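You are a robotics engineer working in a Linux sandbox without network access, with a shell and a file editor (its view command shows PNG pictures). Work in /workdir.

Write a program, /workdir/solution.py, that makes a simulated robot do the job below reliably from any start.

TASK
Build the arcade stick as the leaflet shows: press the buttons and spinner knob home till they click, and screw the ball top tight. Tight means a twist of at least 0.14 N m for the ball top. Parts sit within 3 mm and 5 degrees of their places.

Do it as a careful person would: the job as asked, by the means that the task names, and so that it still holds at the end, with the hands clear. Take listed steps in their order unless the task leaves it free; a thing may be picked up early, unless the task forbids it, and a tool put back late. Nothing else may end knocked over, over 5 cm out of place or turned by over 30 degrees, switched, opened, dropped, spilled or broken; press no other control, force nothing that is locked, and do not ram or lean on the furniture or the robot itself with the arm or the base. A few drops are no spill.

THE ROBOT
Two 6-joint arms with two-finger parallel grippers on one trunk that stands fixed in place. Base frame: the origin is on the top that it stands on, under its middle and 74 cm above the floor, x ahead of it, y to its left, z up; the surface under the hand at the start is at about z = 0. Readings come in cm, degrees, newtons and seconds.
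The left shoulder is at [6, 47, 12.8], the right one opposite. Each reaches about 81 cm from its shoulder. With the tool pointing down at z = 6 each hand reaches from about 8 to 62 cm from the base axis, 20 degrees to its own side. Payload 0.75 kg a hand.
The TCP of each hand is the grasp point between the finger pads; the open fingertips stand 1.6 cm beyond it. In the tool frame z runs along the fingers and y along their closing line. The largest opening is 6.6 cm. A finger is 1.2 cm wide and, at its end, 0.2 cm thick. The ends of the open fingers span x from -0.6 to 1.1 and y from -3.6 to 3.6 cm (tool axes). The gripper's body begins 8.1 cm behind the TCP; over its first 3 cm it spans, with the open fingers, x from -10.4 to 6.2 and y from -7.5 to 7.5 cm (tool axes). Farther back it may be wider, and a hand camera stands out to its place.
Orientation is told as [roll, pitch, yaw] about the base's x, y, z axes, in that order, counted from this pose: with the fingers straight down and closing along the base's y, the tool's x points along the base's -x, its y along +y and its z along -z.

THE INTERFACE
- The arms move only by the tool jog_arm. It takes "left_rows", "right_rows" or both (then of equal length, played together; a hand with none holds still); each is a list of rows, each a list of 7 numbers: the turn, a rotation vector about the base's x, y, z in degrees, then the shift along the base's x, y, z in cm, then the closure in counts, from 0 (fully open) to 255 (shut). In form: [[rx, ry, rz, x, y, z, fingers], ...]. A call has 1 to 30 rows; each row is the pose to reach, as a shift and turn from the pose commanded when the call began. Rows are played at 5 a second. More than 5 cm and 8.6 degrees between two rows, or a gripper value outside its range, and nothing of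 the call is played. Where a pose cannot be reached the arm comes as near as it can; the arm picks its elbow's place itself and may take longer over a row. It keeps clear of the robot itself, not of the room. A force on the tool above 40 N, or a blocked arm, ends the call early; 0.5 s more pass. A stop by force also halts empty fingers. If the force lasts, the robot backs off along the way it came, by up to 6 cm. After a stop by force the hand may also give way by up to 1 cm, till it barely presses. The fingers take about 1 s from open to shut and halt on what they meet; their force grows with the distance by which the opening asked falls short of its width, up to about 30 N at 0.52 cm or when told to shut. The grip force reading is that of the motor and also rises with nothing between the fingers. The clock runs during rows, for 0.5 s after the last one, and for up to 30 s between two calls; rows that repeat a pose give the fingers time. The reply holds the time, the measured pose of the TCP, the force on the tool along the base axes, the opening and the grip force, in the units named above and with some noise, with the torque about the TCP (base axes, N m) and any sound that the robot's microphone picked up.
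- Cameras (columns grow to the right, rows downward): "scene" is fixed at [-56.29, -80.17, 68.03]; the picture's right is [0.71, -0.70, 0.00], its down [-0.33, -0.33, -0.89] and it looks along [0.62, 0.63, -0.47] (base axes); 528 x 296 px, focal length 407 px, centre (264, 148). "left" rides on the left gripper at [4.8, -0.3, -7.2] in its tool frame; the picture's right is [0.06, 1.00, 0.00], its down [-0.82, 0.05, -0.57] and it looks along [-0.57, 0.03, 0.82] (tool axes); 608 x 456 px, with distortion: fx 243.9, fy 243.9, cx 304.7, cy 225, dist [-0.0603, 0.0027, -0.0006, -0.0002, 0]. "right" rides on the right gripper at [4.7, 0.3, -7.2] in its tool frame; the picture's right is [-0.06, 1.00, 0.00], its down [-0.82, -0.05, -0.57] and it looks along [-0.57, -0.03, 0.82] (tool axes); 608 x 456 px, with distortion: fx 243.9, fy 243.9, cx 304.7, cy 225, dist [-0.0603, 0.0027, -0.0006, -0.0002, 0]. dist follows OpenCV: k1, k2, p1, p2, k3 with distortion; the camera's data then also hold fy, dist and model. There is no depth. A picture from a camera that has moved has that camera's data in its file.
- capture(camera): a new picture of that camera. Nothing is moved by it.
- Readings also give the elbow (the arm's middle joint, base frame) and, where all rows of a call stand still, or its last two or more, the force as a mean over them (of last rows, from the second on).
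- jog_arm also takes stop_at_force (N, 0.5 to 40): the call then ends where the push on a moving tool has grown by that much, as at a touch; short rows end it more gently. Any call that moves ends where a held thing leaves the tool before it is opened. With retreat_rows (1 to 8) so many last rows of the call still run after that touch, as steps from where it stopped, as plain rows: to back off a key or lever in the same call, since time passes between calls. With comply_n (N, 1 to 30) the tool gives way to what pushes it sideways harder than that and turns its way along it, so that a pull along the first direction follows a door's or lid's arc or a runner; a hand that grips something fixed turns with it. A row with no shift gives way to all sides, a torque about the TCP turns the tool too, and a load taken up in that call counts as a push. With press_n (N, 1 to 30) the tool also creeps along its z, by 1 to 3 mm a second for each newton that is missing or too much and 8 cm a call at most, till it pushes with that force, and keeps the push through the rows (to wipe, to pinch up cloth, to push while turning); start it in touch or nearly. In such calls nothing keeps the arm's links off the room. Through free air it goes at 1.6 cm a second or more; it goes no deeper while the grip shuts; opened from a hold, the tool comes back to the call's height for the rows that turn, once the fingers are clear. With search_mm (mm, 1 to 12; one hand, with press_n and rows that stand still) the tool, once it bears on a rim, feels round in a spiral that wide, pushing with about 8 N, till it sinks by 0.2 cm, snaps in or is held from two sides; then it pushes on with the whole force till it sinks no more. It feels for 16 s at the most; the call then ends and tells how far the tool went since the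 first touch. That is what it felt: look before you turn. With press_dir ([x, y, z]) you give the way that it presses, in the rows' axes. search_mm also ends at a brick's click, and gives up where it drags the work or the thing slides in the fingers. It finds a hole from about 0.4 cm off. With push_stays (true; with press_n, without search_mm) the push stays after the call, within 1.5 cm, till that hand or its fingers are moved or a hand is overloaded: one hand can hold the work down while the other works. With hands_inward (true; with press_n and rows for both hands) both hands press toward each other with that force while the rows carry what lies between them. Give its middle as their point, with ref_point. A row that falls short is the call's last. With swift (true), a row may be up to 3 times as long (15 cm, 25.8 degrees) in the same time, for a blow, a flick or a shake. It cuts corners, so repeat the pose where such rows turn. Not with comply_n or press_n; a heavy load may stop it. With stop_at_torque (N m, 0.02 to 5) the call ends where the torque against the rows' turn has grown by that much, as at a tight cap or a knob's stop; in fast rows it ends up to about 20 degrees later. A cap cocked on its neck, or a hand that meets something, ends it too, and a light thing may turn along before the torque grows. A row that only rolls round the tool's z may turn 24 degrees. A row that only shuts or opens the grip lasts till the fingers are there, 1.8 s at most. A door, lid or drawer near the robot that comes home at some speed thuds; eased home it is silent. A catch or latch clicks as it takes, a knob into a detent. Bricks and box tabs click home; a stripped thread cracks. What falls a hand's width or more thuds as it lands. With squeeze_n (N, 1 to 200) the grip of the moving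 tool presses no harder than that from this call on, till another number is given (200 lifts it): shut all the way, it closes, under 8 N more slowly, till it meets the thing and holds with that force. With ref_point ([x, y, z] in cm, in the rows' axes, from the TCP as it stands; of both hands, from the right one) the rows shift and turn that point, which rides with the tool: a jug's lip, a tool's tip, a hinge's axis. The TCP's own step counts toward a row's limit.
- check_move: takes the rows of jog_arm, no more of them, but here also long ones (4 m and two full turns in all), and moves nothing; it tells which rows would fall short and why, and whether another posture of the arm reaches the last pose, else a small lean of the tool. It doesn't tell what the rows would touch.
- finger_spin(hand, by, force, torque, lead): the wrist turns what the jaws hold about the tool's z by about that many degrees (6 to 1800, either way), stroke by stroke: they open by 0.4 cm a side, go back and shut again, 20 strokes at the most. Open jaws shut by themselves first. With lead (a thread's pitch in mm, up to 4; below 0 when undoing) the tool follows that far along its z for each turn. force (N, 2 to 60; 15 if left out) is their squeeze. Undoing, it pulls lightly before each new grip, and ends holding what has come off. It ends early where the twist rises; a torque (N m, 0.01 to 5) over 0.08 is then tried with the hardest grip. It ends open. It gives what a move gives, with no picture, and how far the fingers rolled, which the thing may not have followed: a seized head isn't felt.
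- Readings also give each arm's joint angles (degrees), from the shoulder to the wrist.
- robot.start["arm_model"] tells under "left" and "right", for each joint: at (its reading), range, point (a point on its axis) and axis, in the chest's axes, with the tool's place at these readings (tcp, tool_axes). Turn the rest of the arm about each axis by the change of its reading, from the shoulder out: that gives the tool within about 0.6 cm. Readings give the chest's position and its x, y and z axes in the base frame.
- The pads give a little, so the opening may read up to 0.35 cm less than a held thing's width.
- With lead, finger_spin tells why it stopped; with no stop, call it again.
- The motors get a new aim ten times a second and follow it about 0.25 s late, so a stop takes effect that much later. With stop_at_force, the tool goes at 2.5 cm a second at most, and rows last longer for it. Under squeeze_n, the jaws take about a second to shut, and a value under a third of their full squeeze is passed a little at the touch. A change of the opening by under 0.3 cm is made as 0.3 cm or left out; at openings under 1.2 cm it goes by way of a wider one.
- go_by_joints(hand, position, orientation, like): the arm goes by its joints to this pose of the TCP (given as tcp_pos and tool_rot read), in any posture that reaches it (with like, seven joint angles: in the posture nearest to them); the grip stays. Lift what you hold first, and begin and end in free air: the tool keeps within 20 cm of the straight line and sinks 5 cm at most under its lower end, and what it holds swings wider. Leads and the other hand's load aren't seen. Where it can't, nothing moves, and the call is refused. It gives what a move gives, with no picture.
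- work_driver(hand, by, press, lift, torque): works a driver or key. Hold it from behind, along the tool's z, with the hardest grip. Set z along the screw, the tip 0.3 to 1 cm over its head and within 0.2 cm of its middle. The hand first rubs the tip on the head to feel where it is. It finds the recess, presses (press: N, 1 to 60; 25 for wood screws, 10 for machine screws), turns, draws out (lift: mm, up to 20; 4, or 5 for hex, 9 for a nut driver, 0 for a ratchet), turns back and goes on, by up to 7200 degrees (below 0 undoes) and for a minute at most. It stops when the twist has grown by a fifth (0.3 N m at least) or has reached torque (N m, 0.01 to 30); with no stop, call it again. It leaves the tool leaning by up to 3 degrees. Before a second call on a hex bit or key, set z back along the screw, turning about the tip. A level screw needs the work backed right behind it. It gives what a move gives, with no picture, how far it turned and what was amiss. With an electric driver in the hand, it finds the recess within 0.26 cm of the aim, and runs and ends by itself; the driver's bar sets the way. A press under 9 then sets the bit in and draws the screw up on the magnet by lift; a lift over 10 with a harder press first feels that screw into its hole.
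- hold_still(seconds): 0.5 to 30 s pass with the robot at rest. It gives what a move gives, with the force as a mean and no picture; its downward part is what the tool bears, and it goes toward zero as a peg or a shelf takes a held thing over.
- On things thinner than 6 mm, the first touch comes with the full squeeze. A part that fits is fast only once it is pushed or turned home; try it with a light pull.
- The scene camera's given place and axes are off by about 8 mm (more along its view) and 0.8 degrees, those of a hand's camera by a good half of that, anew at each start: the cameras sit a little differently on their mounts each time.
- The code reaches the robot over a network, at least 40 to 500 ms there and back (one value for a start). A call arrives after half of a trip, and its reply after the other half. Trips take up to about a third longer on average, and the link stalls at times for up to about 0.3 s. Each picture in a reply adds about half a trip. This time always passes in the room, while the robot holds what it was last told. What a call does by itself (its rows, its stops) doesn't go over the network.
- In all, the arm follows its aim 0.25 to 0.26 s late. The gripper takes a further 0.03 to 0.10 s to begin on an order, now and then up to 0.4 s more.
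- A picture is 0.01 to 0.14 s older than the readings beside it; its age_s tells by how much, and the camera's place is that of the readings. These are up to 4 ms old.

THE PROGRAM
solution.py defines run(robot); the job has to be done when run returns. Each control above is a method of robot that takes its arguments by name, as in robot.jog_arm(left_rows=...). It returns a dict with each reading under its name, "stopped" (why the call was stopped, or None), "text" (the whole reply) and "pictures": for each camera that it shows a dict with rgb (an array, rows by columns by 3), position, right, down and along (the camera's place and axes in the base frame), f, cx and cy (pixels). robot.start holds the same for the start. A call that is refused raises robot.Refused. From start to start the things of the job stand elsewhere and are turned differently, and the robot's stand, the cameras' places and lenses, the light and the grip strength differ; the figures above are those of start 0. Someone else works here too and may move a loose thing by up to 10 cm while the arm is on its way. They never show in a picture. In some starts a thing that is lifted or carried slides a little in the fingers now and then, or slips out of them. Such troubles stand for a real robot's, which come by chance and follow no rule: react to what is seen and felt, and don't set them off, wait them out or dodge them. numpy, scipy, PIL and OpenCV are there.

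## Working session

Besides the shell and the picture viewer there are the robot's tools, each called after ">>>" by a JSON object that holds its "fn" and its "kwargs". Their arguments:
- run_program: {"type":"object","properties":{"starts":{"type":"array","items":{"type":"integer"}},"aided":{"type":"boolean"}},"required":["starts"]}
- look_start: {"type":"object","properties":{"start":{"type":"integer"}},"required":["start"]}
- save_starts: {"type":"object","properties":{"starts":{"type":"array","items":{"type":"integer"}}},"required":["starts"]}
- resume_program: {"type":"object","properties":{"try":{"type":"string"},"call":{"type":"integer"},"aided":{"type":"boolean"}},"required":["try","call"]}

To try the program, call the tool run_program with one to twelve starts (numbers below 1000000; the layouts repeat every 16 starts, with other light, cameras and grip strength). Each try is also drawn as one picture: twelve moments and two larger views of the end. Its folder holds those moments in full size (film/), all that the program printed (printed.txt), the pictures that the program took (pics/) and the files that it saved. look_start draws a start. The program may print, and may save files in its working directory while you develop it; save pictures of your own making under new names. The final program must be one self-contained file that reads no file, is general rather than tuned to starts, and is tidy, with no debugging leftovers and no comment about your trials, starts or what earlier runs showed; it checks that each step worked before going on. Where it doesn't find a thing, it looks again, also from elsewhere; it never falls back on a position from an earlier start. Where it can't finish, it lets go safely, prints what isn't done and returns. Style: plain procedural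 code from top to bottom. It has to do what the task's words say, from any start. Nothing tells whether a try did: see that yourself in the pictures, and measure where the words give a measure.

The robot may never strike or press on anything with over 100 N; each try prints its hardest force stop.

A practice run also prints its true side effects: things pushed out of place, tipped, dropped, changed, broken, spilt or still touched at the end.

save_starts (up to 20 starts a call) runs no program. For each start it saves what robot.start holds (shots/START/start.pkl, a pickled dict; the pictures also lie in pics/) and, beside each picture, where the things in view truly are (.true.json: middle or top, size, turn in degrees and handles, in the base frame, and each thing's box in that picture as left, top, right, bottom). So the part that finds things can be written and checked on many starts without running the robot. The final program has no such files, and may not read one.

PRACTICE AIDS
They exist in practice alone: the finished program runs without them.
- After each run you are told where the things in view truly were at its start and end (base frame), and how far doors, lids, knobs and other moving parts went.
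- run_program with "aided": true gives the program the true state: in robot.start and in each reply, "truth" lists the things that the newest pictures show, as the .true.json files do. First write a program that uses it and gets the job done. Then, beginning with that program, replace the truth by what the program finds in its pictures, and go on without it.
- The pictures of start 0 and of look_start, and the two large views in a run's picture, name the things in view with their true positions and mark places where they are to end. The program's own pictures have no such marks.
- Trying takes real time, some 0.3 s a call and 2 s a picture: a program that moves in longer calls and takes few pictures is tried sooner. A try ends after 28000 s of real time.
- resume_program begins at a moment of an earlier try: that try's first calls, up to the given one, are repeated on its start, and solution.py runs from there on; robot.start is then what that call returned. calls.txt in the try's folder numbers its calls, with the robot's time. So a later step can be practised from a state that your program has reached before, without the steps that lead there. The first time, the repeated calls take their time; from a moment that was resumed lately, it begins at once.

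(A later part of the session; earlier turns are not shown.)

>>> {"fn": "run_program", "kwargs": {"starts": [140,141,142,143,144,145,146,147,148,149,153,154]}}

```text
start 140: the program ran to its end; ended at 1294 s after 669 calls; force stops 1, the hardest at 40 N; side effects: none; picture: runs/036_start140/film.png
truly, at the start (base frame, cm): arcade stick case middle [33.6, 11.7, 4.6], turned -92.0 degrees; shaft sleeve middle [31.3, 45.8, 1.3], turned -123.0 degrees; dust washer middle [48.5, 42.3, 2.1], turned -94.0 degrees; large arcade button middle [31.8, -31.8, 1.2], turned -87.0 degrees; large arcade button middle [35.8, -13.0, 1.2], turned -100.0 degrees; large arcade button middle [10.9, 3.5, 1.2], turned -25.0 degrees; large arcade button middle [27.2, -22.9, 1.2], turned 19.0 degrees; large arcade button middle [43.2, -18.4, 1.2], turned -109.0 degrees; large arcade button middle [25.0, -35.5, 1.2], turned -44.0 degrees; large arcade button middle [10.0, -16.4, 1.2], turned 64.0 degrees; large arcade button middle [46.9, -27.3, 1.2], turned -108.0 degrees; small arcade button middle [40.6, 52.3, 1.2], turned 117.0 degrees; small arcade button middle [21.3, 52.1, 1.2], turned -159.0 degrees; small arcade button middle [26.1, 57.4, 1.2], turned 161.0 degrees; small arcade button middle [12.2, 24.4, 1.2], turned -89.0 degrees; spinner knob middle [35.8, 40.2, 0.9], turned 152.0 degrees
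truly, at the end (base frame, cm): arcade stick case middle [27.8, 8.1, 4.6], turned -90.0 degrees; dust washer middle [26.6, 17.9, 5.7], turned -112.0 degrees; large arcade button middle [28.0, 8.9, 5.2], turned -49.0 degrees; large arcade button middle [24.1, 8.9, 5.2], turned -122.0 degrees; large arcade button middle [29.3, 5.3, 5.2], turned 36.0 degrees; large arcade button middle [25.4, 5.3, 5.2], turned 119.0 degrees; large arcade button middle [29.3, 1.6, 5.2], turned -88.0 degrees; large arcade button middle [25.4, 1.6, 5.2], turned -26.0 degrees; large arcade button middle [28.7, -2.1, 5.2], turned 41.0 degrees; large arcade button middle [24.8, -2.1, 5.2], turned -17.0 degrees; small arcade button middle [34.7, -2.1, 5.2], turned 34.0 degrees; small arcade button middle [34.7, 1.6, 5.2], turned -119.0 degrees; small arcade button middle [34.7, 5.3, 5.2], turned 59.0 degrees; small arcade button middle [34.8, 8.9, 5.2], turned -103.0 degrees; spinner knob middle [34.4, 18.5, 6.8], turned 153.0 degrees; ball top middle [26.6, 17.9, 9.9], turned 168.0 degrees

start 141: the program ran to its end; ended at 1349 s after 680 calls; force stops 0; side effects: none; picture: runs/036_start141/film.png
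truly, at the start (base frame, cm): arcade stick case middle [26.1, -6.0, 4.6], turned -4.0 degrees; shaft sleeve middle [21.9, 26.0, 1.3], turned -50.0 degrees; dust washer middle [41.9, 32.1, 2.1], turned -106.0 degrees; large arcade button middle [41.4, -46.8, 1.2], turned 9.0 degrees; large arcade button middle [23.1, -31.7, 1.2], turned -156.0 degrees; large arcade button middle [50.8, -39.3, 1.2], turned -156.0 degrees; large arcade button middle [28.7, -21.8, 1.2], turned 94.0 degrees; large arcade button middle [39.9, -22.6, 1.2], turned 90.0 degrees; large arcade button middle [32.0, -46.6, 1.2], turned 91.0 degrees; large arcade button middle [49.9, -20.8, 1.2], turned 129.0 degrees; large arcade button middle [30.3, -28.8, 1.2], turned -52.0 degrees; small arcade button middle [23.4, 38.7, 1.2], turned -88.0 degrees; small arcade button middle [34.8, 13.0, 1.2], turned 176.0 degrees; small arcade button middle [41.7, 17.2, 1.2], turned -56.0 degrees; small arcade button middle [48.3, 5.2, 1.2], turned 168.0 degrees; spinner knob middle [37.1, 46.0, 0.9], turned -101.0 degrees
truly, at the end (base frame, cm): arcade stick case middle [26.0, -6.0, 4.6], turned -4.0 degrees; shaft sleeve middle [16.2, -6.6, 6.9], turned -87.0 degrees; dust washer middle [16.2, -6.6, 5.7], turned -165.0 degrees; large arcade button middle [36.0, -9.6, 5.2], turned 144.0 degrees; large arcade button middle [36.3, -5.7, 5.2], turned 177.0 degrees; large arcade button middle [28.9, -4.6, 5.2], turned -128.0 degrees; large arcade button middle [28.7, -8.5, 5.2], turned 79.0 degrees; large arcade button middle [32.6, -4.8, 5.2], turned 39.0 degrees; large arcade button middle [32.4, -8.7, 5.2], turned -139.0 degrees; large arcade button middle [25.0, -9.6, 5.2], turned 139.0 degrees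; large arcade button middle [25.3, -5.7, 5.2], turned -42.0 degrees; small arcade button middle [36.7, 0.3, 5.2], turned -87.0 degrees; small arcade button middle [29.3, 0.8, 5.2], turned -133.0 degrees; small arcade button middle [33.0, 0.6, 5.2], turned -23.0 degrees; small arcade button middle [25.7, 1.0, 5.2], turned -145.0 degrees; spinner knob middle [16.1, 1.3, 6.8], turned 75.0 degrees

start 142: the program ran to its end; ended at 1426 s after 733 calls; force stops 0; side effects: none; picture: runs/036_start142/film.png
truly, at the start (base frame, cm): arcade stick case middle [34.5, 17.2, 4.6], turned -89.0 degrees; shaft sleeve middle [37.8, 59.9, 1.3], turned 151.0 degrees; dust washer middle [37.2, 46.0, 2.1], turned -91.0 degrees; large arcade button middle [38.5, -6.9, 1.2], turned -84.0 degrees; large arcade button middle [41.9, -14.1, 1.2], turned -176.0 degrees; large arcade button middle [12.4, 12.0, 1.2], turned 150.0 degrees; large arcade button middle [33.0, -14.6, 1.2], turned 78.0 degrees; large arcade button middle [16.6, -24.8, 1.2], turned -124.0 degrees; large arcade button middle [47.9, -3.1, 1.2], turned -117.0 degrees; large arcade button middle [14.4, -6.5, 1.2], turned 111.0 degrees; large arcade button middle [8.4, 6.3, 1.2], turned 3.0 degrees; small arcade button middle [17.8, 55.0, 1.2], turned 127.0 degrees; small arcade button middle [44.6, 58.2, 1.2], turned 164.0 degrees; small arcade button middle [46.4, 40.0, 1.2], turned -175.0 degrees; small arcade button middle [53.0, 47.9, 1.2], turned 108.0 degrees; spinner knob middle [19.5, 42.9, 0.9], turned -12.0 degrees
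truly, at the end (base frame, cm): arcade stick case middle [34.5, 17.2, 4.6], turned -89.0 degrees; shaft sleeve middle [33.1, 27.0, 6.9], turned 92.0 degrees; dust washer middle [33.1, 27.0, 5.7], turned -122.0 degrees; large arcade button middle [34.6, 18.0, 5.2], turned -22.0 degrees; large arcade button middle [35.6, 7.1, 5.2], turned -135.0 degrees; large arcade button middle [32.3, 10.7, 5.2], turned -179.0 degrees; large arcade button middle [32.2, 14.4, 5.2], turned 152.0 degrees; large arcade button middle [36.2, 10.8, 5.2], turned -102.0 degrees; large arcade button middle [36.1, 14.5, 5.2], turned -80.0 degrees; large arcade button middle [30.7, 18.0, 5.2], turned 163.0 degrees; large arcade button middle [31.7, 7.0, 5.2], turned 148.0 degrees; small arcade button middle [41.4, 18.2, 5.2], turned 108.0 degrees; small arcade button middle [41.6, 10.9, 5.2], turned 82.0 degrees; small arcade button middle [41.5, 14.6, 5.2], turned 99.0 degrees; small arcade button middle [41.6, 7.2, 5.2], turned 46.0 degrees; spinner knob middle [40.9, 27.8, 6.8], turned 4.0 degrees

start 143: the program ran to its end; ended at 1883 s after 877 calls; force stops 0; side effects: none; picture: runs/036_start143/film.png
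truly, at the start (base frame, cm): arcade stick case middle [34.8, 7.0, 4.6], turned -90.0 degrees; shaft sleeve middle [27.5, 38.9, 1.3], turned 119.0 degrees; dust washer middle [41.6, 38.9, 2.1], turned -92.0 degrees; large arcade button middle [60.6, -22.6, 1.2], turned 42.0 degrees; large arcade button middle [29.8, -17.9, 1.2], turned 72.0 degrees; large arcade button middle [41.0, -39.1, 1.2], turned 102.0 degrees; large arcade button middle [13.5, -35.3, 1.2], turned 166.0 degrees; large arcade button middle [48.1, -6.7, 1.2], turned 179.0 degrees; large arcade button middle [16.7, 12.8, 1.2], turned 178.0 degrees; large arcade button middle [22.9, -25.1, 1.2], turned -68.0 degrees; large arcade button middle [36.7, -20.3, 1.2], turned -39.0 degrees; small arcade button middle [25.7, 33.9, 1.2], turned 84.0 degrees; small arcade button middle [57.2, 36.8, 1.2], turned -41.0 degrees; small arcade button middle [26.8, 28.7, 1.2], turned -120.0 degrees; small arcade button middle [20.2, 27.0, 1.2], turned 147.0 degrees; spinner knob middle [12.5, 27.0, 0.9], turned 110.0 degrees
truly, at the end (base frame, cm): arcade stick case middle [34.8, 7.0, 4.6], turned -90.0 degrees; shaft sleeve middle [33.6, 16.8, 6.9], turned 106.0 degrees; dust washer middle [33.6, 16.8, 5.7], turned -110.0 degrees; large arcade button middle [31.9, -3.2, 5.2], turned 60.0 degrees; large arcade button middle [31.1, 7.8, 5.2], turned 153.0 degrees; large arcade button middle [32.5, 0.5, 5.2], turned 151.0 degrees; large arcade button middle [36.4, 0.5, 5.2], turned -147.0 degrees; large arcade button middle [32.5, 4.2, 5.2], turned -51.0 degrees; large arcade button middle [36.4, 4.2, 5.2], turned -162.0 degrees; large arcade button middle [35.8, -3.2, 5.2], turned -67.0 degrees; large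 arcade button middle [35.0, 7.8, 5.2], turned 28.0 degrees; small arcade button middle [41.8, -3.2, 5.2], turned 12.0 degrees; small arcade button middle [41.8, 0.5, 5.2], turned -77.0 degrees; small arcade button middle [41.8, 4.2, 5.2], turned -170.0 degrees; small arcade button middle [41.8, 7.8, 5.2], turned 147.0 degrees; spinner knob middle [41.4, 17.4, 6.8], turned 169.0 degrees

start 144: the program ran to its end; ended at 1491 s after 693 calls; force stops 0; side effects: none; picture: runs/036_start144/film.png
truly, at the start (base frame, cm): arcade stick case middle [29.8, 2.0, 4.6], turned -90.0 degrees; shaft sleeve middle [27.0, 23.0, 1.3], turned 143.0 degrees; dust washer middle [36.9, 33.2, 2.1], turned -113.0 degrees; large arcade button middle [35.9, -19.2, 1.2], turned -164.0 degrees; large arcade button middle [12.8, -3.4, 1.2], turned 25.0 degrees; large arcade button middle [52.4, -26.3, 1.2], turned 15.0 degrees; large arcade button middle [25.9, -18.9, 1.2], turned 171.0 degrees; large arcade button middle [4.1, -30.6, 1.2], turned -28.0 degrees; large arcade button middle [43.6, 7.7, 1.2], turned 101.0 degrees; large arcade button middle [23.1, -32.0, 1.2], turned 27.0 degrees; large arcade button middle [38.1, -33.2, 1.2], turned 86.0 degrees; small arcade button middle [10.9, 29.5, 1.2], turned -159.0 degrees; small arcade button middle [26.7, 35.3, 1.2], turned -54.0 degrees; small arcade button middle [47.1, 31.3, 1.2], turned -7.0 degrees; small arcade button middle [12.0, 11.3, 1.2], turned -17.0 degrees; spinner knob middle [51.2, 43.3, 0.9], turned 29.0 degrees
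truly, at the end (base frame, cm): arcade stick case middle [29.8, 2.0, 4.6], turned -90.0 degrees; dust washer middle [28.7, 11.8, 5.7], turned -123.0 degrees; large arcade button middle [30.0, 2.8, 5.2], turned -165.0 degrees; large arcade button middle [26.1, 2.8, 5.2], turned -56.0 degrees; large arcade button middle [27.5, -4.5, 5.2], turned 147.0 degrees; large arcade button middle [27.5, -0.8, 5.2], turned -121.0 degrees; large arcade button middle [31.4, -4.5, 5.2], turned -65.0 degrees; large arcade button middle [31.4, -0.8, 5.2], turned 41.0 degrees; large arcade button middle [30.8, -8.2, 5.2], turned 32.0 degrees; large arcade button middle [26.9, -8.2, 5.2], turned 105.0 degrees; small arcade button middle [36.8, -8.2, 5.2], turned -178.0 degrees; small arcade button middle [36.8, -4.5, 5.2], turned -153.0 degrees; small arcade button middle [36.8, -0.8, 5.2], turned -58.0 degrees; small arcade button middle [36.8, 2.8, 5.2], turned 11.0 degrees; spinner knob middle [36.4, 12.4, 6.8], turned 18.0 degrees; ball top middle [28.6, 11.8, 9.9], turned 99.0 degrees

start 145: the program ran to its end; ended at 1645 s after 729 calls; force stops 0; side effects: none; picture: runs/036_start145/film.png
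truly, at the start (base frame, cm): arcade stick case middle [34.8, -8.0, 4.6], turned -90.0 degrees; shaft sleeve middle [22.5, 37.8, 1.3], turned -54.0 degrees; dust washer middle [44.3, 22.3, 2.1], turned -92.0 degrees; large arcade button middle [37.6, -31.6, 1.2], turned 102.0 degrees; large arcade button middle [31.6, -30.5, 1.2], turned 148.0 degrees; large arcade button middle [29.9, -37.5, 1.2], turned -128.0 degrees; large arcade button middle [26.9, -44.2, 1.2], turned -157.0 degrees; large arcade button middle [12.9, -23.3, 1.2], turned -71.0 degrees; large arcade button middle [44.4, -40.2, 1.2], turned 169.0 degrees; large arcade button middle [58.7, -35.5, 1.2], turned 127.0 degrees; large arcade button middle [33.9, -44.7, 1.2], turned -174.0 degrees; small arcade button middle [18.1, -5.4, 1.2], turned -173.0 degrees; small arcade button middle [48.5, 3.4, 1.2], turned -158.0 degrees; small arcade button middle [28.8, 28.7, 1.2], turned 127.0 degrees; small arcade button middle [15.4, 2.6, 1.2], turned -80.0 degrees; spinner knob middle [13.4, 29.4, 0.9], turned 21.0 degrees
truly, at the end (base frame, cm): arcade stick case middle [34.8, -8.0, 4.6], turned -90.0 degrees; shaft sleeve middle [33.6, 1.8, 6.9], turned -55.0 degrees; dust washer middle [33.6, 1.8, 5.7], turned -91.0 degrees; large arcade button middle [35.0, -7.2, 5.2], turned 125.0 degrees; large arcade button middle [35.8, -18.2, 5.2], turned 175.0 degrees; large arcade button middle [36.4, -10.8, 5.2], turned -66.0 degrees; large arcade button middle [36.4, -14.5, 5.2], turned -99.0 degrees; large arcade button middle [32.5, -10.8, 5.2], turned 7.0 degrees; large arcade button middle [32.5, -14.5, 5.2], turned -142.0 degrees; large arcade button middle [31.1, -7.2, 5.2], turned 17.0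 degrees; large arcade button middle [31.9, -18.2, 5.2], turned -124.0 degrees; small arcade button middle [41.8, -7.2, 5.2], turned 171.0 degrees; small arcade button middle [41.8, -14.5, 5.2], turned -119.0 degrees; small arcade button middle [41.8, -10.8, 5.2], turned -153.0 degrees; small arcade button middle [41.8, -18.2, 5.2], turned 140.0 degrees; spinner knob middle [41.4, 2.4, 6.8], turned 49.0 degrees

start 146: the program ran to its end; ended at 1494 s after 726 calls; force stops 0; side effects: none; picture: runs/036_start146/film.png
truly, at the start (base frame, cm): arcade stick case middle [32.4, -4.7, 4.6], turned -92.0 degrees; shaft sleeve middle [28.9, 29.5, 1.3], turned 131.0 degrees; dust washer middle [37.8, 27.0, 2.1], turned -90.0 degrees; large arcade button middle [29.0, -27.9, 1.2], turned -169.0 degrees; large arcade button middle [43.6, -31.8, 1.2], turned 168.0 degrees; large arcade button middle [16.7, -15.2, 1.2], turned -69.0 degrees; large arcade button middle [15.4, -1.3, 1.2], turned -21.0 degrees; large arcade button middle [6.5, -23.2, 1.2], turned 112.0 degrees; large arcade button middle [10.0, -30.6, 1.2], turned -168.0 degrees; large arcade button middle [17.6, -37.5, 1.2], turned -95.0 degrees; large arcade button middle [23.6, -46.1, 1.2], turned -35.0 degrees; small arcade button middle [23.2, 21.6, 1.2], turned -122.0 degrees; small arcade button middle [8.7, 3.4, 1.2], turned -98.0 degrees; small arcade button middle [48.4, 37.8, 1.2], turned 111.0 degrees; small arcade button middle [14.7, 36.1, 1.2], turned 69.0 degrees; spinner knob middle [44.5, 29.6, 0.9], turned -42.0 degrees
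truly, at the end (base frame, cm): arcade stick case middle [32.4, -4.7, 4.6], turned -92.0 degrees; dust washer middle [31.6, 5.3, 5.7], turned -89.0 degrees; large arcade button middle [32.6, -3.9, 5.2], turned -152.0 degrees; large arcade button middle [28.7, -3.7, 5.2], turned -63.0 degrees; large arcade button middle [33.9, -7.5, 5.2], turned 3.0 degrees; large arcade button middle [30.0, -7.4, 5.2], turned 40.0 degrees; large arcade button middle [33.7, -11.2, 5.2], turned 80.0 degrees; large arcade button middle [29.8, -11.1, 5.2], turned 152.0 degrees; large arcade button middle [33.0, -14.9, 5.2], turned -86.0 degrees; large arcade button middle [29.1, -14.7, 5.2], turned 6.0 degrees; small arcade button middle [39.4, -4.1, 5.2], turned -170.0 degrees; small arcade button middle [39.2, -7.7, 5.2], turned -85.0 degrees; small arcade button middle [39.1, -11.4, 5.2], turned 24.0 degrees; small arcade button middle [38.9, -15.1, 5.2], turned 10.0 degrees; spinner knob middle [39.4, 5.5, 6.8], turned -39.0 degrees; ball top middle [31.6, 5.2, 9.9], turned 54.0 degrees

start 147: the program ran to its end; ended at 1437 s after 645 calls; force stops 0; side effects: none; picture: runs/036_start147/film.png
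truly, at the start (base frame, cm): arcade stick case middle [19.8, 7.0, 4.6], turned -90.0 degrees; shaft sleeve middle [-0.2, 28.3, 1.3], turned -97.0 degrees; dust washer middle [28.9, 35.4, 2.1], turned -96.0 degrees; large arcade button middle [7.8, -29.5, 1.2], turned 14.0 degrees; large arcade button middle [34.7, -24.7, 1.2], turned -149.0 degrees; large arcade button middle [29.5, -32.7, 1.2], turned -56.0 degrees; large arcade button middle [13.5, -21.7, 1.2], turned 144.0 degrees; large arcade button middle [22.2, -32.7, 1.2], turned -138.0 degrees; large arcade button middle [17.3, -15.2, 1.2], turned -24.0 degrees; large arcade button middle [32.7, -14.6, 1.2], turned 58.0 degrees; large arcade button middle [5.0, -8.5, 1.2], turned -5.0 degrees; small arcade button middle [-5.7, 25.7, 1.2], turned 120.0 degrees; small arcade button middle [21.1, 34.8, 1.2], turned 11.0 degrees; small arcade button middle [42.8, 38.4, 1.2], turned 43.0 degrees; small arcade button middle [21.9, 47.7, 1.2], turned -9.0 degrees; spinner knob middle [5.3, 21.1, 0.9], turned 179.0 degrees
truly, at the end (base frame, cm): arcade stick case middle [19.8, 7.0, 4.6], turned -90.0 degrees; shaft sleeve middle [18.6, 16.8, 6.9], turned -17.0 degrees; dust washer middle [18.5, 16.8, 5.7], turned -96.0 degrees; large arcade button middle [16.9, -3.2, 5.2], turned -25.0 degrees; large arcade button middle [20.8, -3.2, 5.2], turned -140.0 degrees; large arcade button middle [17.5, 0.5, 5.2], turned -34.0 degrees; large arcade button middle [17.5, 4.2, 5.2], turned -134.0 degrees; large arcade button middle [21.4, 0.5, 5.2], turned -70.0 degrees; large arcade button middle [21.4, 4.2, 5.2], turned -22.0 degrees; large arcade button middle [16.1, 7.8, 5.2], turned 49.0 degrees; large arcade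 button middle [20.0, 7.8, 5.2], turned 43.0 degrees; small arcade button middle [26.8, 7.8, 5.2], turned 177.0 degrees; small arcade button middle [26.8, 4.2, 5.2], turned -13.0 degrees; small arcade button middle [26.8, 0.5, 5.2], turned -12.0 degrees; small arcade button middle [26.8, -3.2, 5.2], turned -79.0 degrees; spinner knob middle [26.4, 17.4, 6.8], turned -172.0 degrees

start 148: the program ran to its end; ended at 1962 s after 871 calls; force stops 0; side effects: none; picture: runs/036_start148/film.png
truly, at the start (base frame, cm): arcade stick case middle [35.7, -13.4, 4.6], turned -91.0 degrees; shaft sleeve middle [37.5, 6.6, 1.3], turned -177.0 degrees; dust washer middle [43.2, 15.3, 2.1], turned -92.0 degrees; large arcade button middle [20.1, -41.7, 1.2], turned -161.0 degrees; large arcade button middle [32.3, -42.3, 1.2], turned 78.0 degrees; large arcade button middle [20.5, -30.8, 1.2], turned 26.0 degrees; large arcade button middle [21.3, -20.9, 1.2], turned -110.0 degrees; large arcade button middle [35.0, -49.9, 1.2], turned 29.0 degrees; large arcade button middle [20.6, -54.1, 1.2], turned -85.0 degrees; large arcade button middle [36.6, -35.9, 1.2], turned 106.0 degrees; large arcade button middle [52.5, -37.1, 1.2], turned -162.0 degrees; small arcade button middle [36.2, 15.3, 1.2], turned -16.0 degrees; small arcade button middle [40.0, 28.4, 1.2], turned -70.0 degrees; small arcade button middle [8.8, 4.1, 1.2], turned -164.0 degrees; small arcade button middle [16.3, 0.4, 1.2], turned -137.0 degrees; spinner knob middle [27.6, 34.7, 0.9], turned 162.0 degrees
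truly, at the end (base frame, cm): arcade stick case middle [35.7, -13.4, 4.6], turned -91.0 degrees; shaft sleeve middle [34.7, -3.6, 6.9], turned 122.0 degrees; dust washer middle [34.7, -3.6, 5.7], turned -94.0 degrees; large arcade button middle [32.7, -23.5, 5.2], turned -151.0 degrees; large arcade button middle [36.6, -23.6, 5.2], turned 143.0 degrees; large arcade button middle [37.3, -16.2, 5.2], turned 45.0 degrees; large arcade button middle [33.4, -16.1, 5.2], turned 27.0 degrees; large arcade button middle [37.2, -19.9, 5.2], turned 97.0 degrees; large arcade button middle [33.3, -19.8, 5.2], turned -6.0 degrees; large arcade button middle [32.0, -12.5, 5.2], turned 134.0 degrees; large arcade button middle [35.9, -12.6, 5.2], turned -121.0 degrees; small arcade button middle [42.6, -23.7, 5.2], turned 154.0 degrees; small arcade button middle [42.6, -20.0, 5.2], turned -140.0 degrees; small arcade button middle [42.7, -16.3, 5.2], turned 94.0 degrees; small arcade button middle [42.7, -12.7, 5.2], turned -176.0 degrees; spinner knob middle [42.5, -3.1, 6.8], turned 97.0 degrees

start 149: the program ran to its end; ended at 1746 s after 821 calls; force stops 0; side effects: fs ball on the floor; picture: runs/036_start149/film.png
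truly, at the start (base frame, cm): arcade stick case middle [34.8, 2.0, 4.6], turned -90.0 degrees; shaft sleeve middle [34.8, 30.8, 1.3], turned 157.0 degrees; dust washer middle [42.8, 32.0, 2.1], turned -90.0 degrees; large arcade button middle [34.4, -23.1, 1.2], turned 123.0 degrees; large arcade button middle [43.8, -43.7, 1.2], turned 21.0 degrees; large arcade button middle [51.0, -25.9, 1.2], turned 134.0 degrees; large arcade button middle [34.2, -32.6, 1.2], turned 160.0 degrees; large arcade button middle [19.5, -15.0, 1.2], turned -71.0 degrees; large arcade button middle [14.7, -32.2, 1.2], turned 129.0 degrees; large arcade button middle [23.8, -33.5, 1.2], turned -138.0 degrees; large arcade button middle [53.3, -17.6, 1.2], turned 89.0 degrees; small arcade button middle [12.7, 23.2, 1.2], turned 27.0 degrees; small arcade button middle [20.6, 26.8, 1.2], turned 172.0 degrees; small arcade button middle [16.5, 2.1, 1.2], turned -171.0 degrees; small arcade button middle [35.9, 24.1, 1.2], turned 16.0 degrees; spinner knob middle [28.5, 38.4, 0.9], turned -61.0 degrees
truly, at the end (base frame, cm): arcade stick case middle [35.8, 2.6, 4.6], turned -94.0 degrees; shaft sleeve middle [35.3, 12.5, 6.9], turned 160.0 degrees; dust washer middle [35.3, 12.5, 5.7], turned -83.0 degrees; large arcade button middle [36.1, 3.4, 5.2], turned 138.0 degrees; large arcade button middle [32.2, 3.7, 5.2], turned 55.0 degrees; large arcade button middle [37.2, -0.3, 5.2], turned -171.0 degrees; large arcade button middle [36.9, -4.0, 5.2], turned -175.0 degrees; large arcade button middle [33.3, 0.0, 5.2], turned 16.0 degrees; large arcade button middle [33.0, -3.7, 5.2], turned 111.0 degrees; large arcade button middle [36.1, -7.6, 5.2], turned -136.0 degrees;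 large arcade button middle [32.2, -7.4, 5.2], turned 96.0 degrees; small arcade button middle [42.1, -8.1, 5.2], turned -13.0 degrees; small arcade button middle [42.3, -4.4, 5.2], turned 117.0 degrees; small arcade button middle [42.6, -0.7, 5.2], turned 165.0 degrees; small arcade button middle [42.9, 2.9, 5.2], turned 4.0 degrees; spinner knob middle [43.2, 12.5, 6.8], turned -57.0 degrees
Not done: red ball at ball

start 153: the program ran to its end; ended at 1608 s after 787 calls; force stops 0; side effects: none; picture: runs/036_start153/film.png
truly, at the start (base frame, cm): arcade stick case middle [28.1, 3.1, 4.6], turned -165.0 degrees; shaft sleeve middle [35.7, 44.7, 1.3], turned -100.0 degrees; dust washer middle [43.1, 30.3, 2.1], turned -107.0 degrees; large arcade button middle [52.2, -37.7, 1.2], turned 106.0 degrees; large arcade button middle [25.9, -15.0, 1.2], turned 53.0 degrees; large arcade button middle [13.0, -26.2, 1.2], turned -33.0 degrees; large arcade button middle [33.0, -23.1, 1.2], turned -11.0 degrees; large arcade button middle [51.6, -19.5, 1.2], turned 100.0 degrees; large arcade button middle [47.7, -26.6, 1.2], turned -8.0 degrees; large arcade button middle [17.0, -36.9, 1.2], turned 58.0 degrees; large arcade button middle [27.3, -27.8, 1.2], turned -61.0 degrees; small arcade button middle [24.2, 36.6, 1.2], turned 132.0 degrees; small arcade button middle [21.1, 20.5, 1.2], turned 20.0 degrees; small arcade button middle [21.7, 28.8, 1.2], turned 149.0 degrees; small arcade button middle [33.6, 20.6, 1.2], turned -81.0 degrees; ball top middle [37.2, 49.8, 1.6], turned 174.0 degrees
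truly, at the end (base frame, cm): arcade stick case middle [28.1, 3.2, 4.6], turned -165.0 degrees; shaft sleeve middle [37.3, 6.9, 6.9], turned -159.0 degrees; dust washer middle [37.3, 6.9, 5.7], turned -96.0 degrees; large arcade button middle [17.5, 3.4, 5.2], turned 75.0 degrees; large arcade button middle [27.9, 7.0, 5.2], turned 71.0 degrees; large arcade button middle [25.8, 1.0, 5.2], turned -52.0 degrees; large arcade button middle [24.8, 4.7, 5.2], turned 15.0 degrees; large arcade button middle [22.2, 0.0, 5.2], turned 111.0 degrees; large arcade button middle [21.2, 3.8, 5.2], turned 26.0 degrees; large arcade button middle [18.5, -0.4, 5.2], turned -178.0 degrees; large arcade button middle [28.9, 3.2, 5.2], turned -41.0 degrees; small arcade button middle [20.1, -6.2, 5.2], turned 26.0 degrees; small arcade button middle [23.6, -5.2, 5.2], turned 51.0 degrees; small arcade button middle [27.2, -4.3, 5.2], turned 172.0 degrees; small arcade button middle [30.7, -3.3, 5.2], turned -99.0 degrees; spinner knob middle [39.9, -0.4, 6.8], turned -120.0 degrees

start 154: the program ran to its end; ended at 1943 s after 947 calls; force stops 0; side effects: none; picture: runs/036_start154/film.png
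truly, at the start (base frame, cm): arcade stick case middle [23.7, 1.2, 4.6], turned 108.0 degrees; shaft sleeve middle [43.2, 26.0, 1.3], turned -133.0 degrees; dust washer middle [42.6, 41.7, 2.1], turned -97.0 degrees; large arcade button middle [21.8, -38.7, 1.2], turned -68.0 degrees; large arcade button middle [27.9, -24.2, 1.2], turned 1.0 degrees; large arcade button middle [54.7, -30.9, 1.2], turned 38.0 degrees; large arcade button middle [46.2, -20.8, 1.2], turned 68.0 degrees; large arcade button middle [45.0, 11.3, 1.2], turned 168.0 degrees; large arcade button middle [43.3, -5.8, 1.2], turned 159.0 degrees; large arcade button middle [35.6, -23.9, 1.2], turned -158.0 degrees; large arcade button middle [17.2, -22.9, 1.2], turned -71.0 degrees; small arcade button middle [31.8, 28.9, 1.2], turned 70.0 degrees; small arcade button middle [18.0, 30.1, 1.2], turned 69.0 degrees; small arcade button middle [57.8, 33.3, 1.2], turned -3.0 degrees; small arcade button middle [46.0, 21.1, 1.2], turned 156.0 degrees; spinner knob middle [26.7, 51.0, 0.9], turned 132.0 degrees
truly, at the end (base frame, cm): arcade stick case middle [23.6, 1.1, 4.6], turned 107.0 degrees; shaft sleeve middle [27.6, -7.9, 6.9], turned -168.0 degrees; dust washer middle [27.6, -8.0, 5.7], turned -156.0 degrees; large arcade button middle [23.4, 11.7, 5.2], turned -39.0 degrees; large arcade button middle [27.4, 1.4, 5.2], turned 4.0 degrees; large arcade button middle [23.9, 8.0, 5.2], turned 160.0 degrees; large arcade button middle [25.0, 4.5, 5.2], turned -22.0 degrees; large arcade button middle [20.2, 6.9, 5.2], turned 128.0 degrees; large arcade button middle [21.2, 3.3, 5.2], turned -147.0 degrees; large arcade button middle [19.6, 10.6, 5.2], turned -115.0 degrees; large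 arcade button middle [23.6, 0.3, 5.2], turned -76.0 degrees; small arcade button middle [17.1, -1.7, 5.2], turned 58.0 degrees; small arcade button middle [16.1, 1.7, 5.2], turned 34.0 degrees; small arcade button middle [15.0, 5.3, 5.2], turned -91.0 degrees; small arcade button middle [13.9, 8.8, 5.2], turned 89.0 degrees; spinner knob middle [20.3, -10.8, 6.8], turned -6.0 degrees
```

```bash
cd /workdir/runs; for d in 036_*; do echo "$d: $(cat $d/printed.txt | head -3)"; done; ls 036_start149; ls 036_start149/pics | grep png | tail -130 | tr '\n' ' '; echo; grep -n -v -E '^\S+ +\S+ +(s )?(capture|jog_arm)' 036_start149/calls.txt | head -30; sed -n '600,605p' 036_start149/calls.txt | cut -c1-300
```

```text
036_start140: 
036_start141: 
036_start142: 
036_start143: 
036_start144: 
036_start145: 
036_start146: 
036_start147: 
036_start148: 
036_start149: Not done: red ball at ball
036_start153: 
036_start154: 
calls.txt
film
film.png
pics
printed.txt
solution.py
231_right.png 241_right.png 244_right.png 250_right.png 254_right.png 270_right.png 279_right.png 282_right.png 288_right.png 292_right.png 307_right.png 317_right.png 320_right.png 326_right.png 330_right.png 345_right.png 356_right.png 359_right.png 366_right.png 370_right.png 386_left.png 397_left.png 400_left.png 407_left.png 411_left.png 427_right.png 438_right.png 441_right.png 446_right.png 450_right.png 466_left.png 475_left.png 487_right.png 497_right.png 501_right.png 506_right.png 510_right.png 526_left.png 535_left.png 546_right.png 557_right.png 560_right.png 569_right.png 573_right.png 589_left.png 598_left.png 601_left.png 608_left.png 612_left.png 626_left.png 636_left.png 639_left.png 648_left.png 652_left.png 654_left.png 664_left.png 667_left.png 676_left.png 680_left.png 683_left.png 694_right.png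 698_left.png 701_left.png 710_left.png 728_left.png 729_left.png 747_left.png 750_left.png 752_left.png 754_left.png 756_left.png 758_left.png 760_left.png 762_left.png 764_left.png 766_left.png 768_left.png 770_left.png 772_left.png 774_left.png 777_right.png 780_right.png 782_right.png 784_right.png 786_right.png 788_right.png 790_right.png 792_right.png 794_right.png 796_right.png 799_left.png 801_left.png 803_left.png 805_left.png 807_left.png 810_left.png 812_left.png 814_left.png 816_left.png 818_left.png 821_right.png 823_right.png 825_right.png 827_right.png 829_right.png 831_right.png 833_right.png 835_right.png 837_right.png 839_right.png 843_left.png 845_left.png 847_left.png 849_left.png 851_left.png 853_left.png 855_left.png 857_left.png 859_left.png 861_left.png 864_right.png 866_right.png 868_right.png 870_right.png 872_right.png 874_right.png 877_right.png 879_right.png 881_right.png 883_right.png 
654:654 1319.6 s finger_spin
660:660 1330.5 s finger_spin
666:666 1341.7 s finger_spin
677:677 1364.2 s finger_spin
684:684 1377.6 s finger_spin
600 1211.8 s jog_arm
601 1213.1 s jog_arm
602 1214.2 s jog_arm
603 1215.3 s jog_arm
604 1217.8 s jog_arm
605 1220.0 s jog_arm
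```

View /workdir/runs/036_start149/film.png

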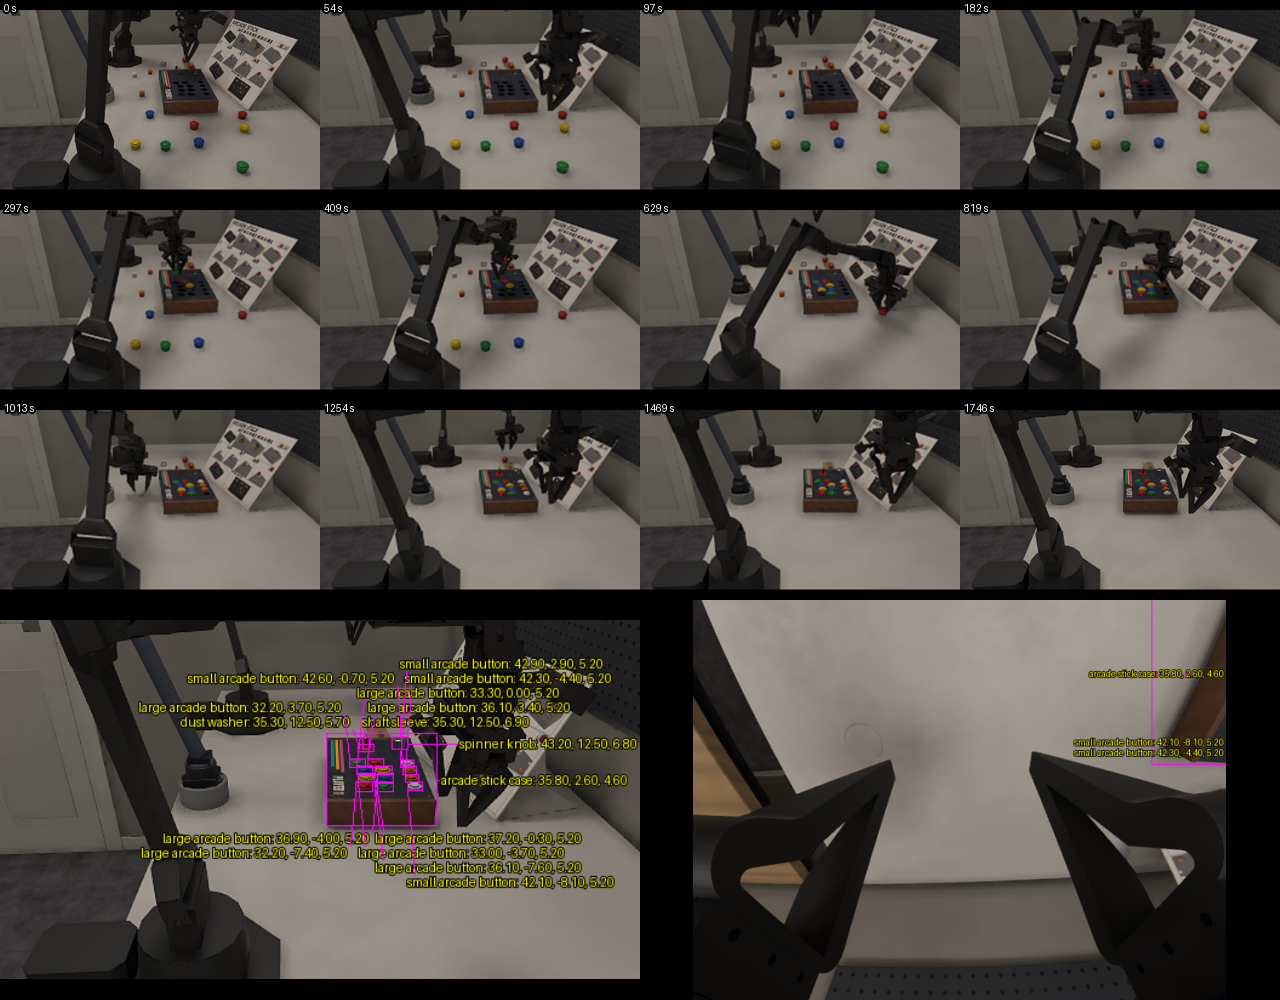

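```bash
cd /workdir/runs/036_start149; sed -n '620,705p' calls.txt | tr '\n' ';' | sed 's/ s / /g; s/jog_arm/j/g'; python - <<'E'
import cv2,numpy as np
ims=[]
for n in ('683_left','694_right','698_left','701_left','710_left','728_left','729_left','747_left','750_left'):
    im=cv2.imread(f'pics/{n}.png'); im=(255*(im/255)**.7).astype(np.uint8); cv2.putText(im,n,(5,20),0,.7,(0,255,255),2); ims.append(cv2.resize(im,None,fx=.8,fy=.8,interpolation=cv2.INTER_AREA))
cv2.imwrite('/workdir/pics/a.png',np.vstack([np.hstack(ims[i:i+3]) for i in (0,3,6)]))
E
```

```text
620 1241.5 capture;621 1243.9 j;622 1246.2 j;623 1247.8 j;624 1248.2 capture;625 1253.6 j;626 1254.0 capture;627 1256.7 j;628 1258.2 j;629 1259.5 j;630 1260.6 j;631 1261.7 j;632 1264.2 j;633 1266.4 j;634 1267.7 j;635 1274.3 j;636 1280.6 j;637 1281.0 capture;638 1288.2 j;639 1289.3 j;640 1295.1 j;641 1295.6 capture;642 1297.7 j;643 1299.0 j;644 1299.4 capture;645 1301.0 j;646 1302.1 j;647 1303.3 j;648 1304.4 j;649 1305.5 j;650 1306.6 j;651 1307.7 j;652 1311.0 j;653 1311.5 capture;654 1319.6 finger_spin;655 1321.2 j;656 1323.1 j;657 1324.4 j;658 1325.7 j;659 1326.8 j;660 1330.5 finger_spin;661 1332.8 j;662 1334.3 j;663 1335.4 j;664 1336.7 j;665 1338.1 j;666 1341.7 finger_spin;667 1344.4 j;668 1346.8 j;669 1348.3 j;670 1348.7 capture;671 1349.5 capture;672 1354.7 j;673 1356.7 j;674 1358.0 j;675 1359.1 j;676 1360.2 j;677 1364.2 finger_spin;678 1366.3 j;679 1368.2 j;680 1369.5 j;681 1371.2 j;682 1372.6 j;683 1373.7 j;684 1377.6 finger_spin;685 1379.7 j;686 1382.4 j;687 1384.5 j;688 1388.3 j;689 1388.7 capture;690 1392.8 j;691 1393.2 capture;692 1398.4 j;693 1398.8 capture;694 1403.7 j;695 1404.1 capture;696 1410.0 j;697 1410.4 capture;698 1414.4 j;699 1414.8 capture;700 1419.5 j;701 1419.9 capture;702 1425.3 j;703 1425.7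 capture;704 1430.0 j;705 1430.4 capture;
```

View /workdir/pics/a.png

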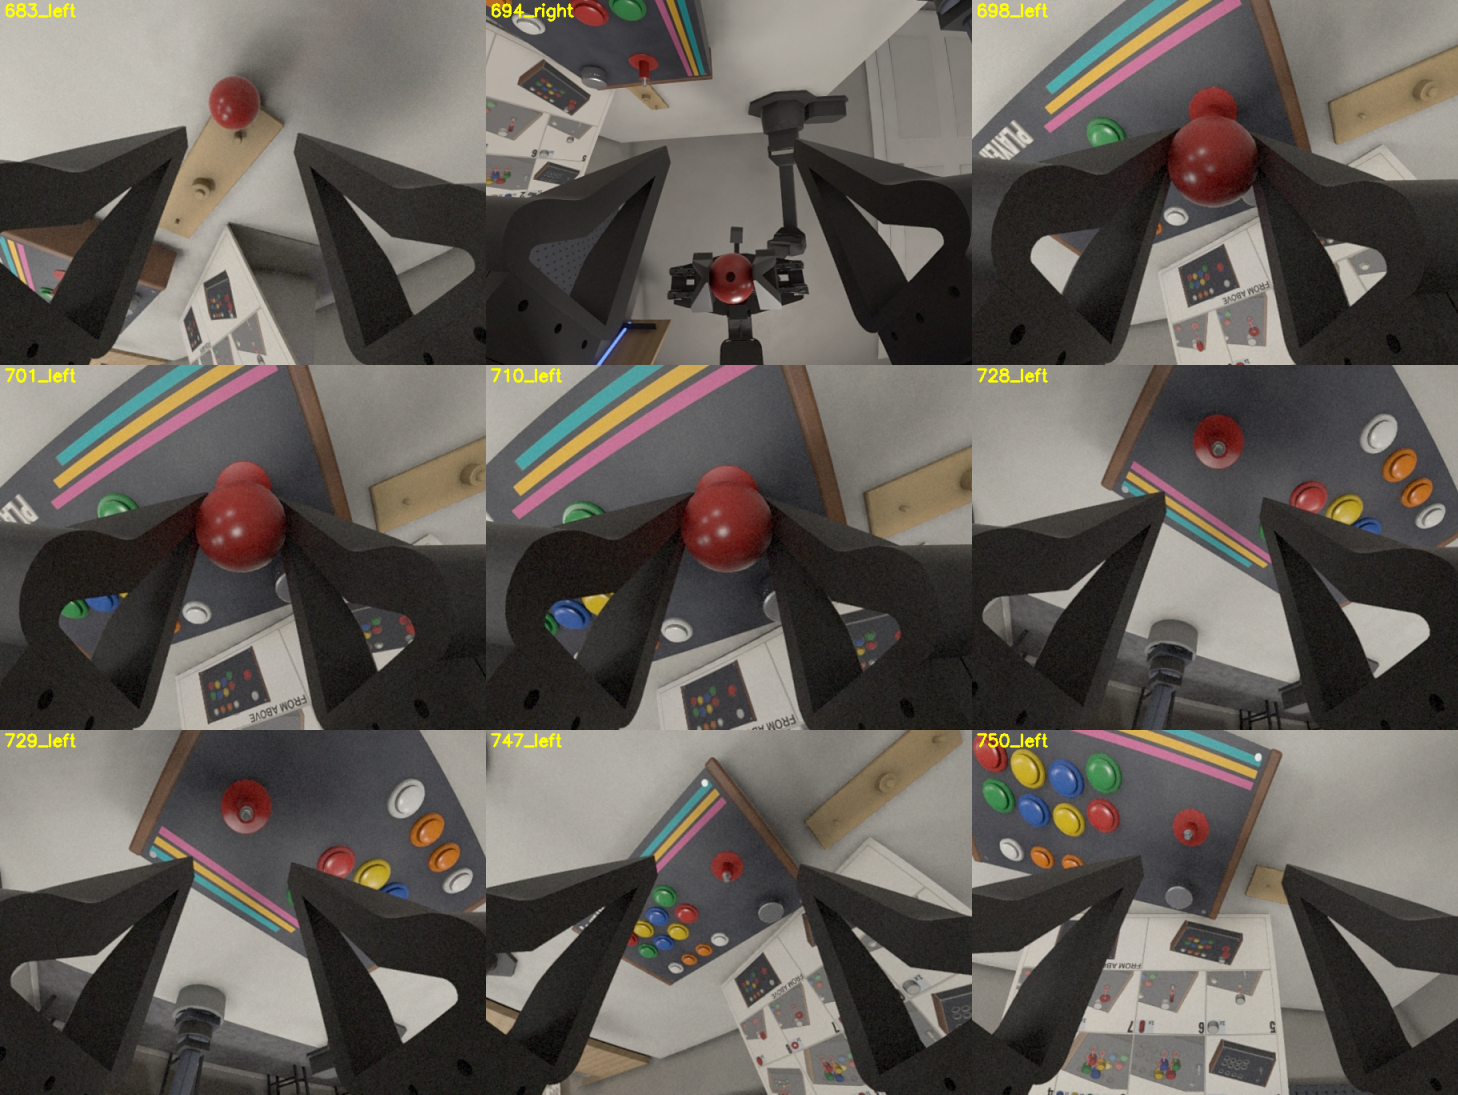

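```bash
cd /workdir/runs; grep -B1 finger_spin 036_start148/calls.txt | head -12 | tr '\n' ';'; echo; for d in 036_*; do echo -n "$d:$(grep -c finger_spin $d/calls.txt) "; done; cat > /workdir/solution.py <<'E'
import numpy as np, cv2
def show(r):
    print(r['text'][:1500].replace('\n',' | '))
    for t in r.get('truth') or []:
        if any(k in t['name'] for k in ('ball','sleeve','case','washer')): print({k:v for k,v in t.items() if k not in ('box',)})
def run(robot):
    show(robot.start)
    for c in ('left','scene','right'):
        r=robot.capture(camera=c); print('##',c); show(dict(r,text=''))
    r=robot.finger_spin(hand='left',by=120,force=15,torque=0.25,lead=1.0); print('## spin'); show(r)
    for c in ('left','scene'):
        r=robot.capture(camera=c); print('##',c); show(dict(r,text=''))
E
```

```text
806 1532.8 s capture;807 1539.2 s finger_spin;808 1546.6 s finger_spin;809 1561.4 s finger_spin;--;814 1567.6 s jog_arm;815 1582.4 s finger_spin;--;820 1588.0 s jog_arm;821 1602.8 s finger_spin;822 1617.9 s finger_spin;823 1633.0 s finger_spin;
036_start140:13 036_start141:13 036_start142:13 036_start143:13 036_start144:13 036_start145:25 036_start146:25 036_start147:13 036_start148:26 036_start149:5 036_start153:25 036_start154:13 
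```

>>> {"fn": "resume_program", "kwargs": {"try": "036_start149", "call": 653, "aided": true}}

```text
start 149: the program ran to its end; ended at 1323 s after 6 calls; force stops 0; side effects: none; picture: runs/037_start149/film.png
truly, at the start (base frame, cm): arcade stick case middle [34.8, 2.0, 4.6], turned -90.0 degrees; shaft sleeve middle [34.8, 30.8, 1.3], turned 157.0 degrees; dust washer middle [42.8, 32.0, 2.1], turned -90.0 degrees; large arcade button middle [34.4, -23.1, 1.2], turned 123.0 degrees; large arcade button middle [43.8, -43.7, 1.2], turned 21.0 degrees; large arcade button middle [51.0, -25.9, 1.2], turned 134.0 degrees; large arcade button middle [34.2, -32.6, 1.2], turned 160.0 degrees; large arcade button middle [19.5, -15.0, 1.2], turned -71.0 degrees; large arcade button middle [14.7, -32.2, 1.2], turned 129.0 degrees; large arcade button middle [23.8, -33.5, 1.2], turned -138.0 degrees; large arcade button middle [53.3, -17.6, 1.2], turned 89.0 degrees; small arcade button middle [12.7, 23.2, 1.2], turned 27.0 degrees; small arcade button middle [20.6, 26.8, 1.2], turned 172.0 degrees; small arcade button middle [16.5, 2.1, 1.2], turned -171.0 degrees; small arcade button middle [35.9, 24.1, 1.2], turned 16.0 degrees; spinner knob middle [28.5, 38.4, 0.9], turned -61.0 degrees
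truly, at the end (base frame, cm): arcade stick case middle [34.8, 2.0, 4.6], turned -90.0 degrees; shaft sleeve middle [33.7, 11.8, 6.9], turned 163.0 degrees; dust washer middle [33.7, 11.8, 5.7], turned -69.0 degrees; large arcade button middle [35.0, 2.8, 5.2], turned 142.0 degrees; large arcade button middle [31.1, 2.8, 5.2], turned 59.0 degrees; large arcade button middle [36.4, -0.8, 5.2], turned -167.0 degrees; large arcade button middle [36.4, -4.5, 5.2], turned -171.0 degrees; large arcade button middle [32.5, -0.8, 5.2], turned 20.0 degrees; large arcade button middle [32.5, -4.5, 5.2], turned 115.0 degrees; large arcade button middle [35.8, -8.2, 5.2], turned -132.0 degrees; large arcade button middle [31.9, -8.2, 5.2], turned 100.0 degrees; small arcade button middle [41.8, -8.2, 5.2], turned -9.0 degrees; small arcade button middle [41.8, -4.5, 5.2], turned 121.0 degrees; small arcade button middle [41.8, -0.8, 5.2], turned 169.0 degrees; small arcade button middle [41.8, 2.8, 5.2], turned 8.0 degrees; spinner knob middle [41.5, 12.4, 6.8], turned -53.0 degrees
2], 'yaw': -69.0, 'tilt': 0, 'foot_top_z': [5.6, 5.8]}
## right

{'name': 'arcade stick case', 'centre': [34.8, 2.0, 4.6], 'size': [32.4, 20.4, 9.1], 'yaw': -90.0, 'tilt': 0, 'foot_top_z': [0.0, 9.1]}
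{'name': 'shaft sleeve', 'centre': [33.7, 11.8, 6.9], 'size': [1.3, 1.3, 2.6], 'yaw': 163.0, 'tilt': 0, 'foot_top_z': [5.6, 8.2]}
{'name': 'dust washer', 'centre': [33.7, 11.8, 5.7], 'size': [3.8, 3.8, 0.2], 'yaw': -69.0, 'tilt': 0, 'foot_top_z': [5.6, 5.8]}
## spin
time_s: 1321.3 | left_tcp_pos: [33.94, 11.64, 10.09] | left_tool_rot: [-9.4, -1.1, -149.3] | left_contact_force: [2.1, -1.9, 0.1] | left_mean force: [1.92, -2.27, 0.64] | left_moment: [-0.05, -0.01, -0.03] | left_opening: 4.74 | left_gripper_force: 0.0 | left_joint angles: [51.7, 27.5, 0.0, 75.7, -0.2, 86.2, -97.7] | left_elbow: [17.9, 32.01, 36.7] | right_tcp_pos: [35.97, -46.47, 23.75] | right_tool_rot: [0.4, 0.6, 4.7] | right_contact_force: [-0.9, 0.2, 1.1] | right_mean force: [-0.25, 0.12, -0.01] | right_moment: [0.02, 0.0, 0.0] | right_opening: 6.6 | right_gripper_force: 0.0 | right_joint angles: [0.8, -10.8, 0.0, 100.2, 0.4, 91.3, -4.0] | right_elbow: [6.2, -46.97, 43.4] | chest position: [-0.02, 0.01, 12.81] | chest axes: [[1.0, 0.0, 0.0], [0.0, 1.0, 0.0], [0.0, 0.0, 1.0]] | fingers rolled: 120.0 | strokes: 2
{'name': 'arcade stick case', 'centre': [34.8, 2.0, 4.6], 'size': [32.4, 20.4, 9.1], 'yaw': -90.0, 'tilt': 0, 'foot_top_z': [0.0, 9.1]}
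{'name': 'shaft sleeve', 'centre': [33.7, 11.8, 6.9], 'size': [1.3, 1.3, 2.6], 'yaw': 163.0, 'tilt': 0, 'foot_top_z': [5.6, 8.2]}
{'name': 'dust washer', 'centre': [33.7, 11.8, 5.7], 'size': [3.8, 3.8, 0.2], 'yaw': -69.0, 'tilt': 0, 'foot_top_z': [5.6, 5.8]}
## left

{'name': 'arcade stick case', 'centre': [34.8, 2.0, 4.6], 'size': [32.4, 20.4, 9.1], 'yaw': -90.0, 'tilt': 0, 'foot_top_z': [0.0, 9.1]}
{'name': 'shaft sleeve', 'centre': [33.7, 11.8, 6.9], 'size': [1.3, 1.3, 2.6], 'yaw': 163.0, 'tilt': 0, 'foot_top_z': [5.6, 8.2]}
{'name': 'dust washer', 'centre': [33.7, 11.8, 5.7], 'size': [3.8, 3.8, 0.2], 'yaw': -69.0, 'tilt': 0, 'foot_top_z': [5.6, 5.8]}
## scene

{'name': 'arcade stick case', 'centre': [34.8, 2.0, 4.6], 'size': [32.4, 20.4, 9.1], 'yaw': -90.0, 'tilt': 0, 'foot_top_z': [0.0, 9.1]}
{'name': 'shaft sleeve', 'centre': [33.7, 11.8, 6.9], 'size': [1.3, 1.3, 2.6], 'yaw': 163.0, 'tilt': 0, 'foot_top_z': [5.6, 8.2]}
{'name': 'dust washer', 'centre': [33.7, 11.8, 5.7], 'size': [3.8, 3.8, 0.2], 'yaw': -69.0, 'tilt': 0, 'foot_top_z': [5.6, 5.8]}
```

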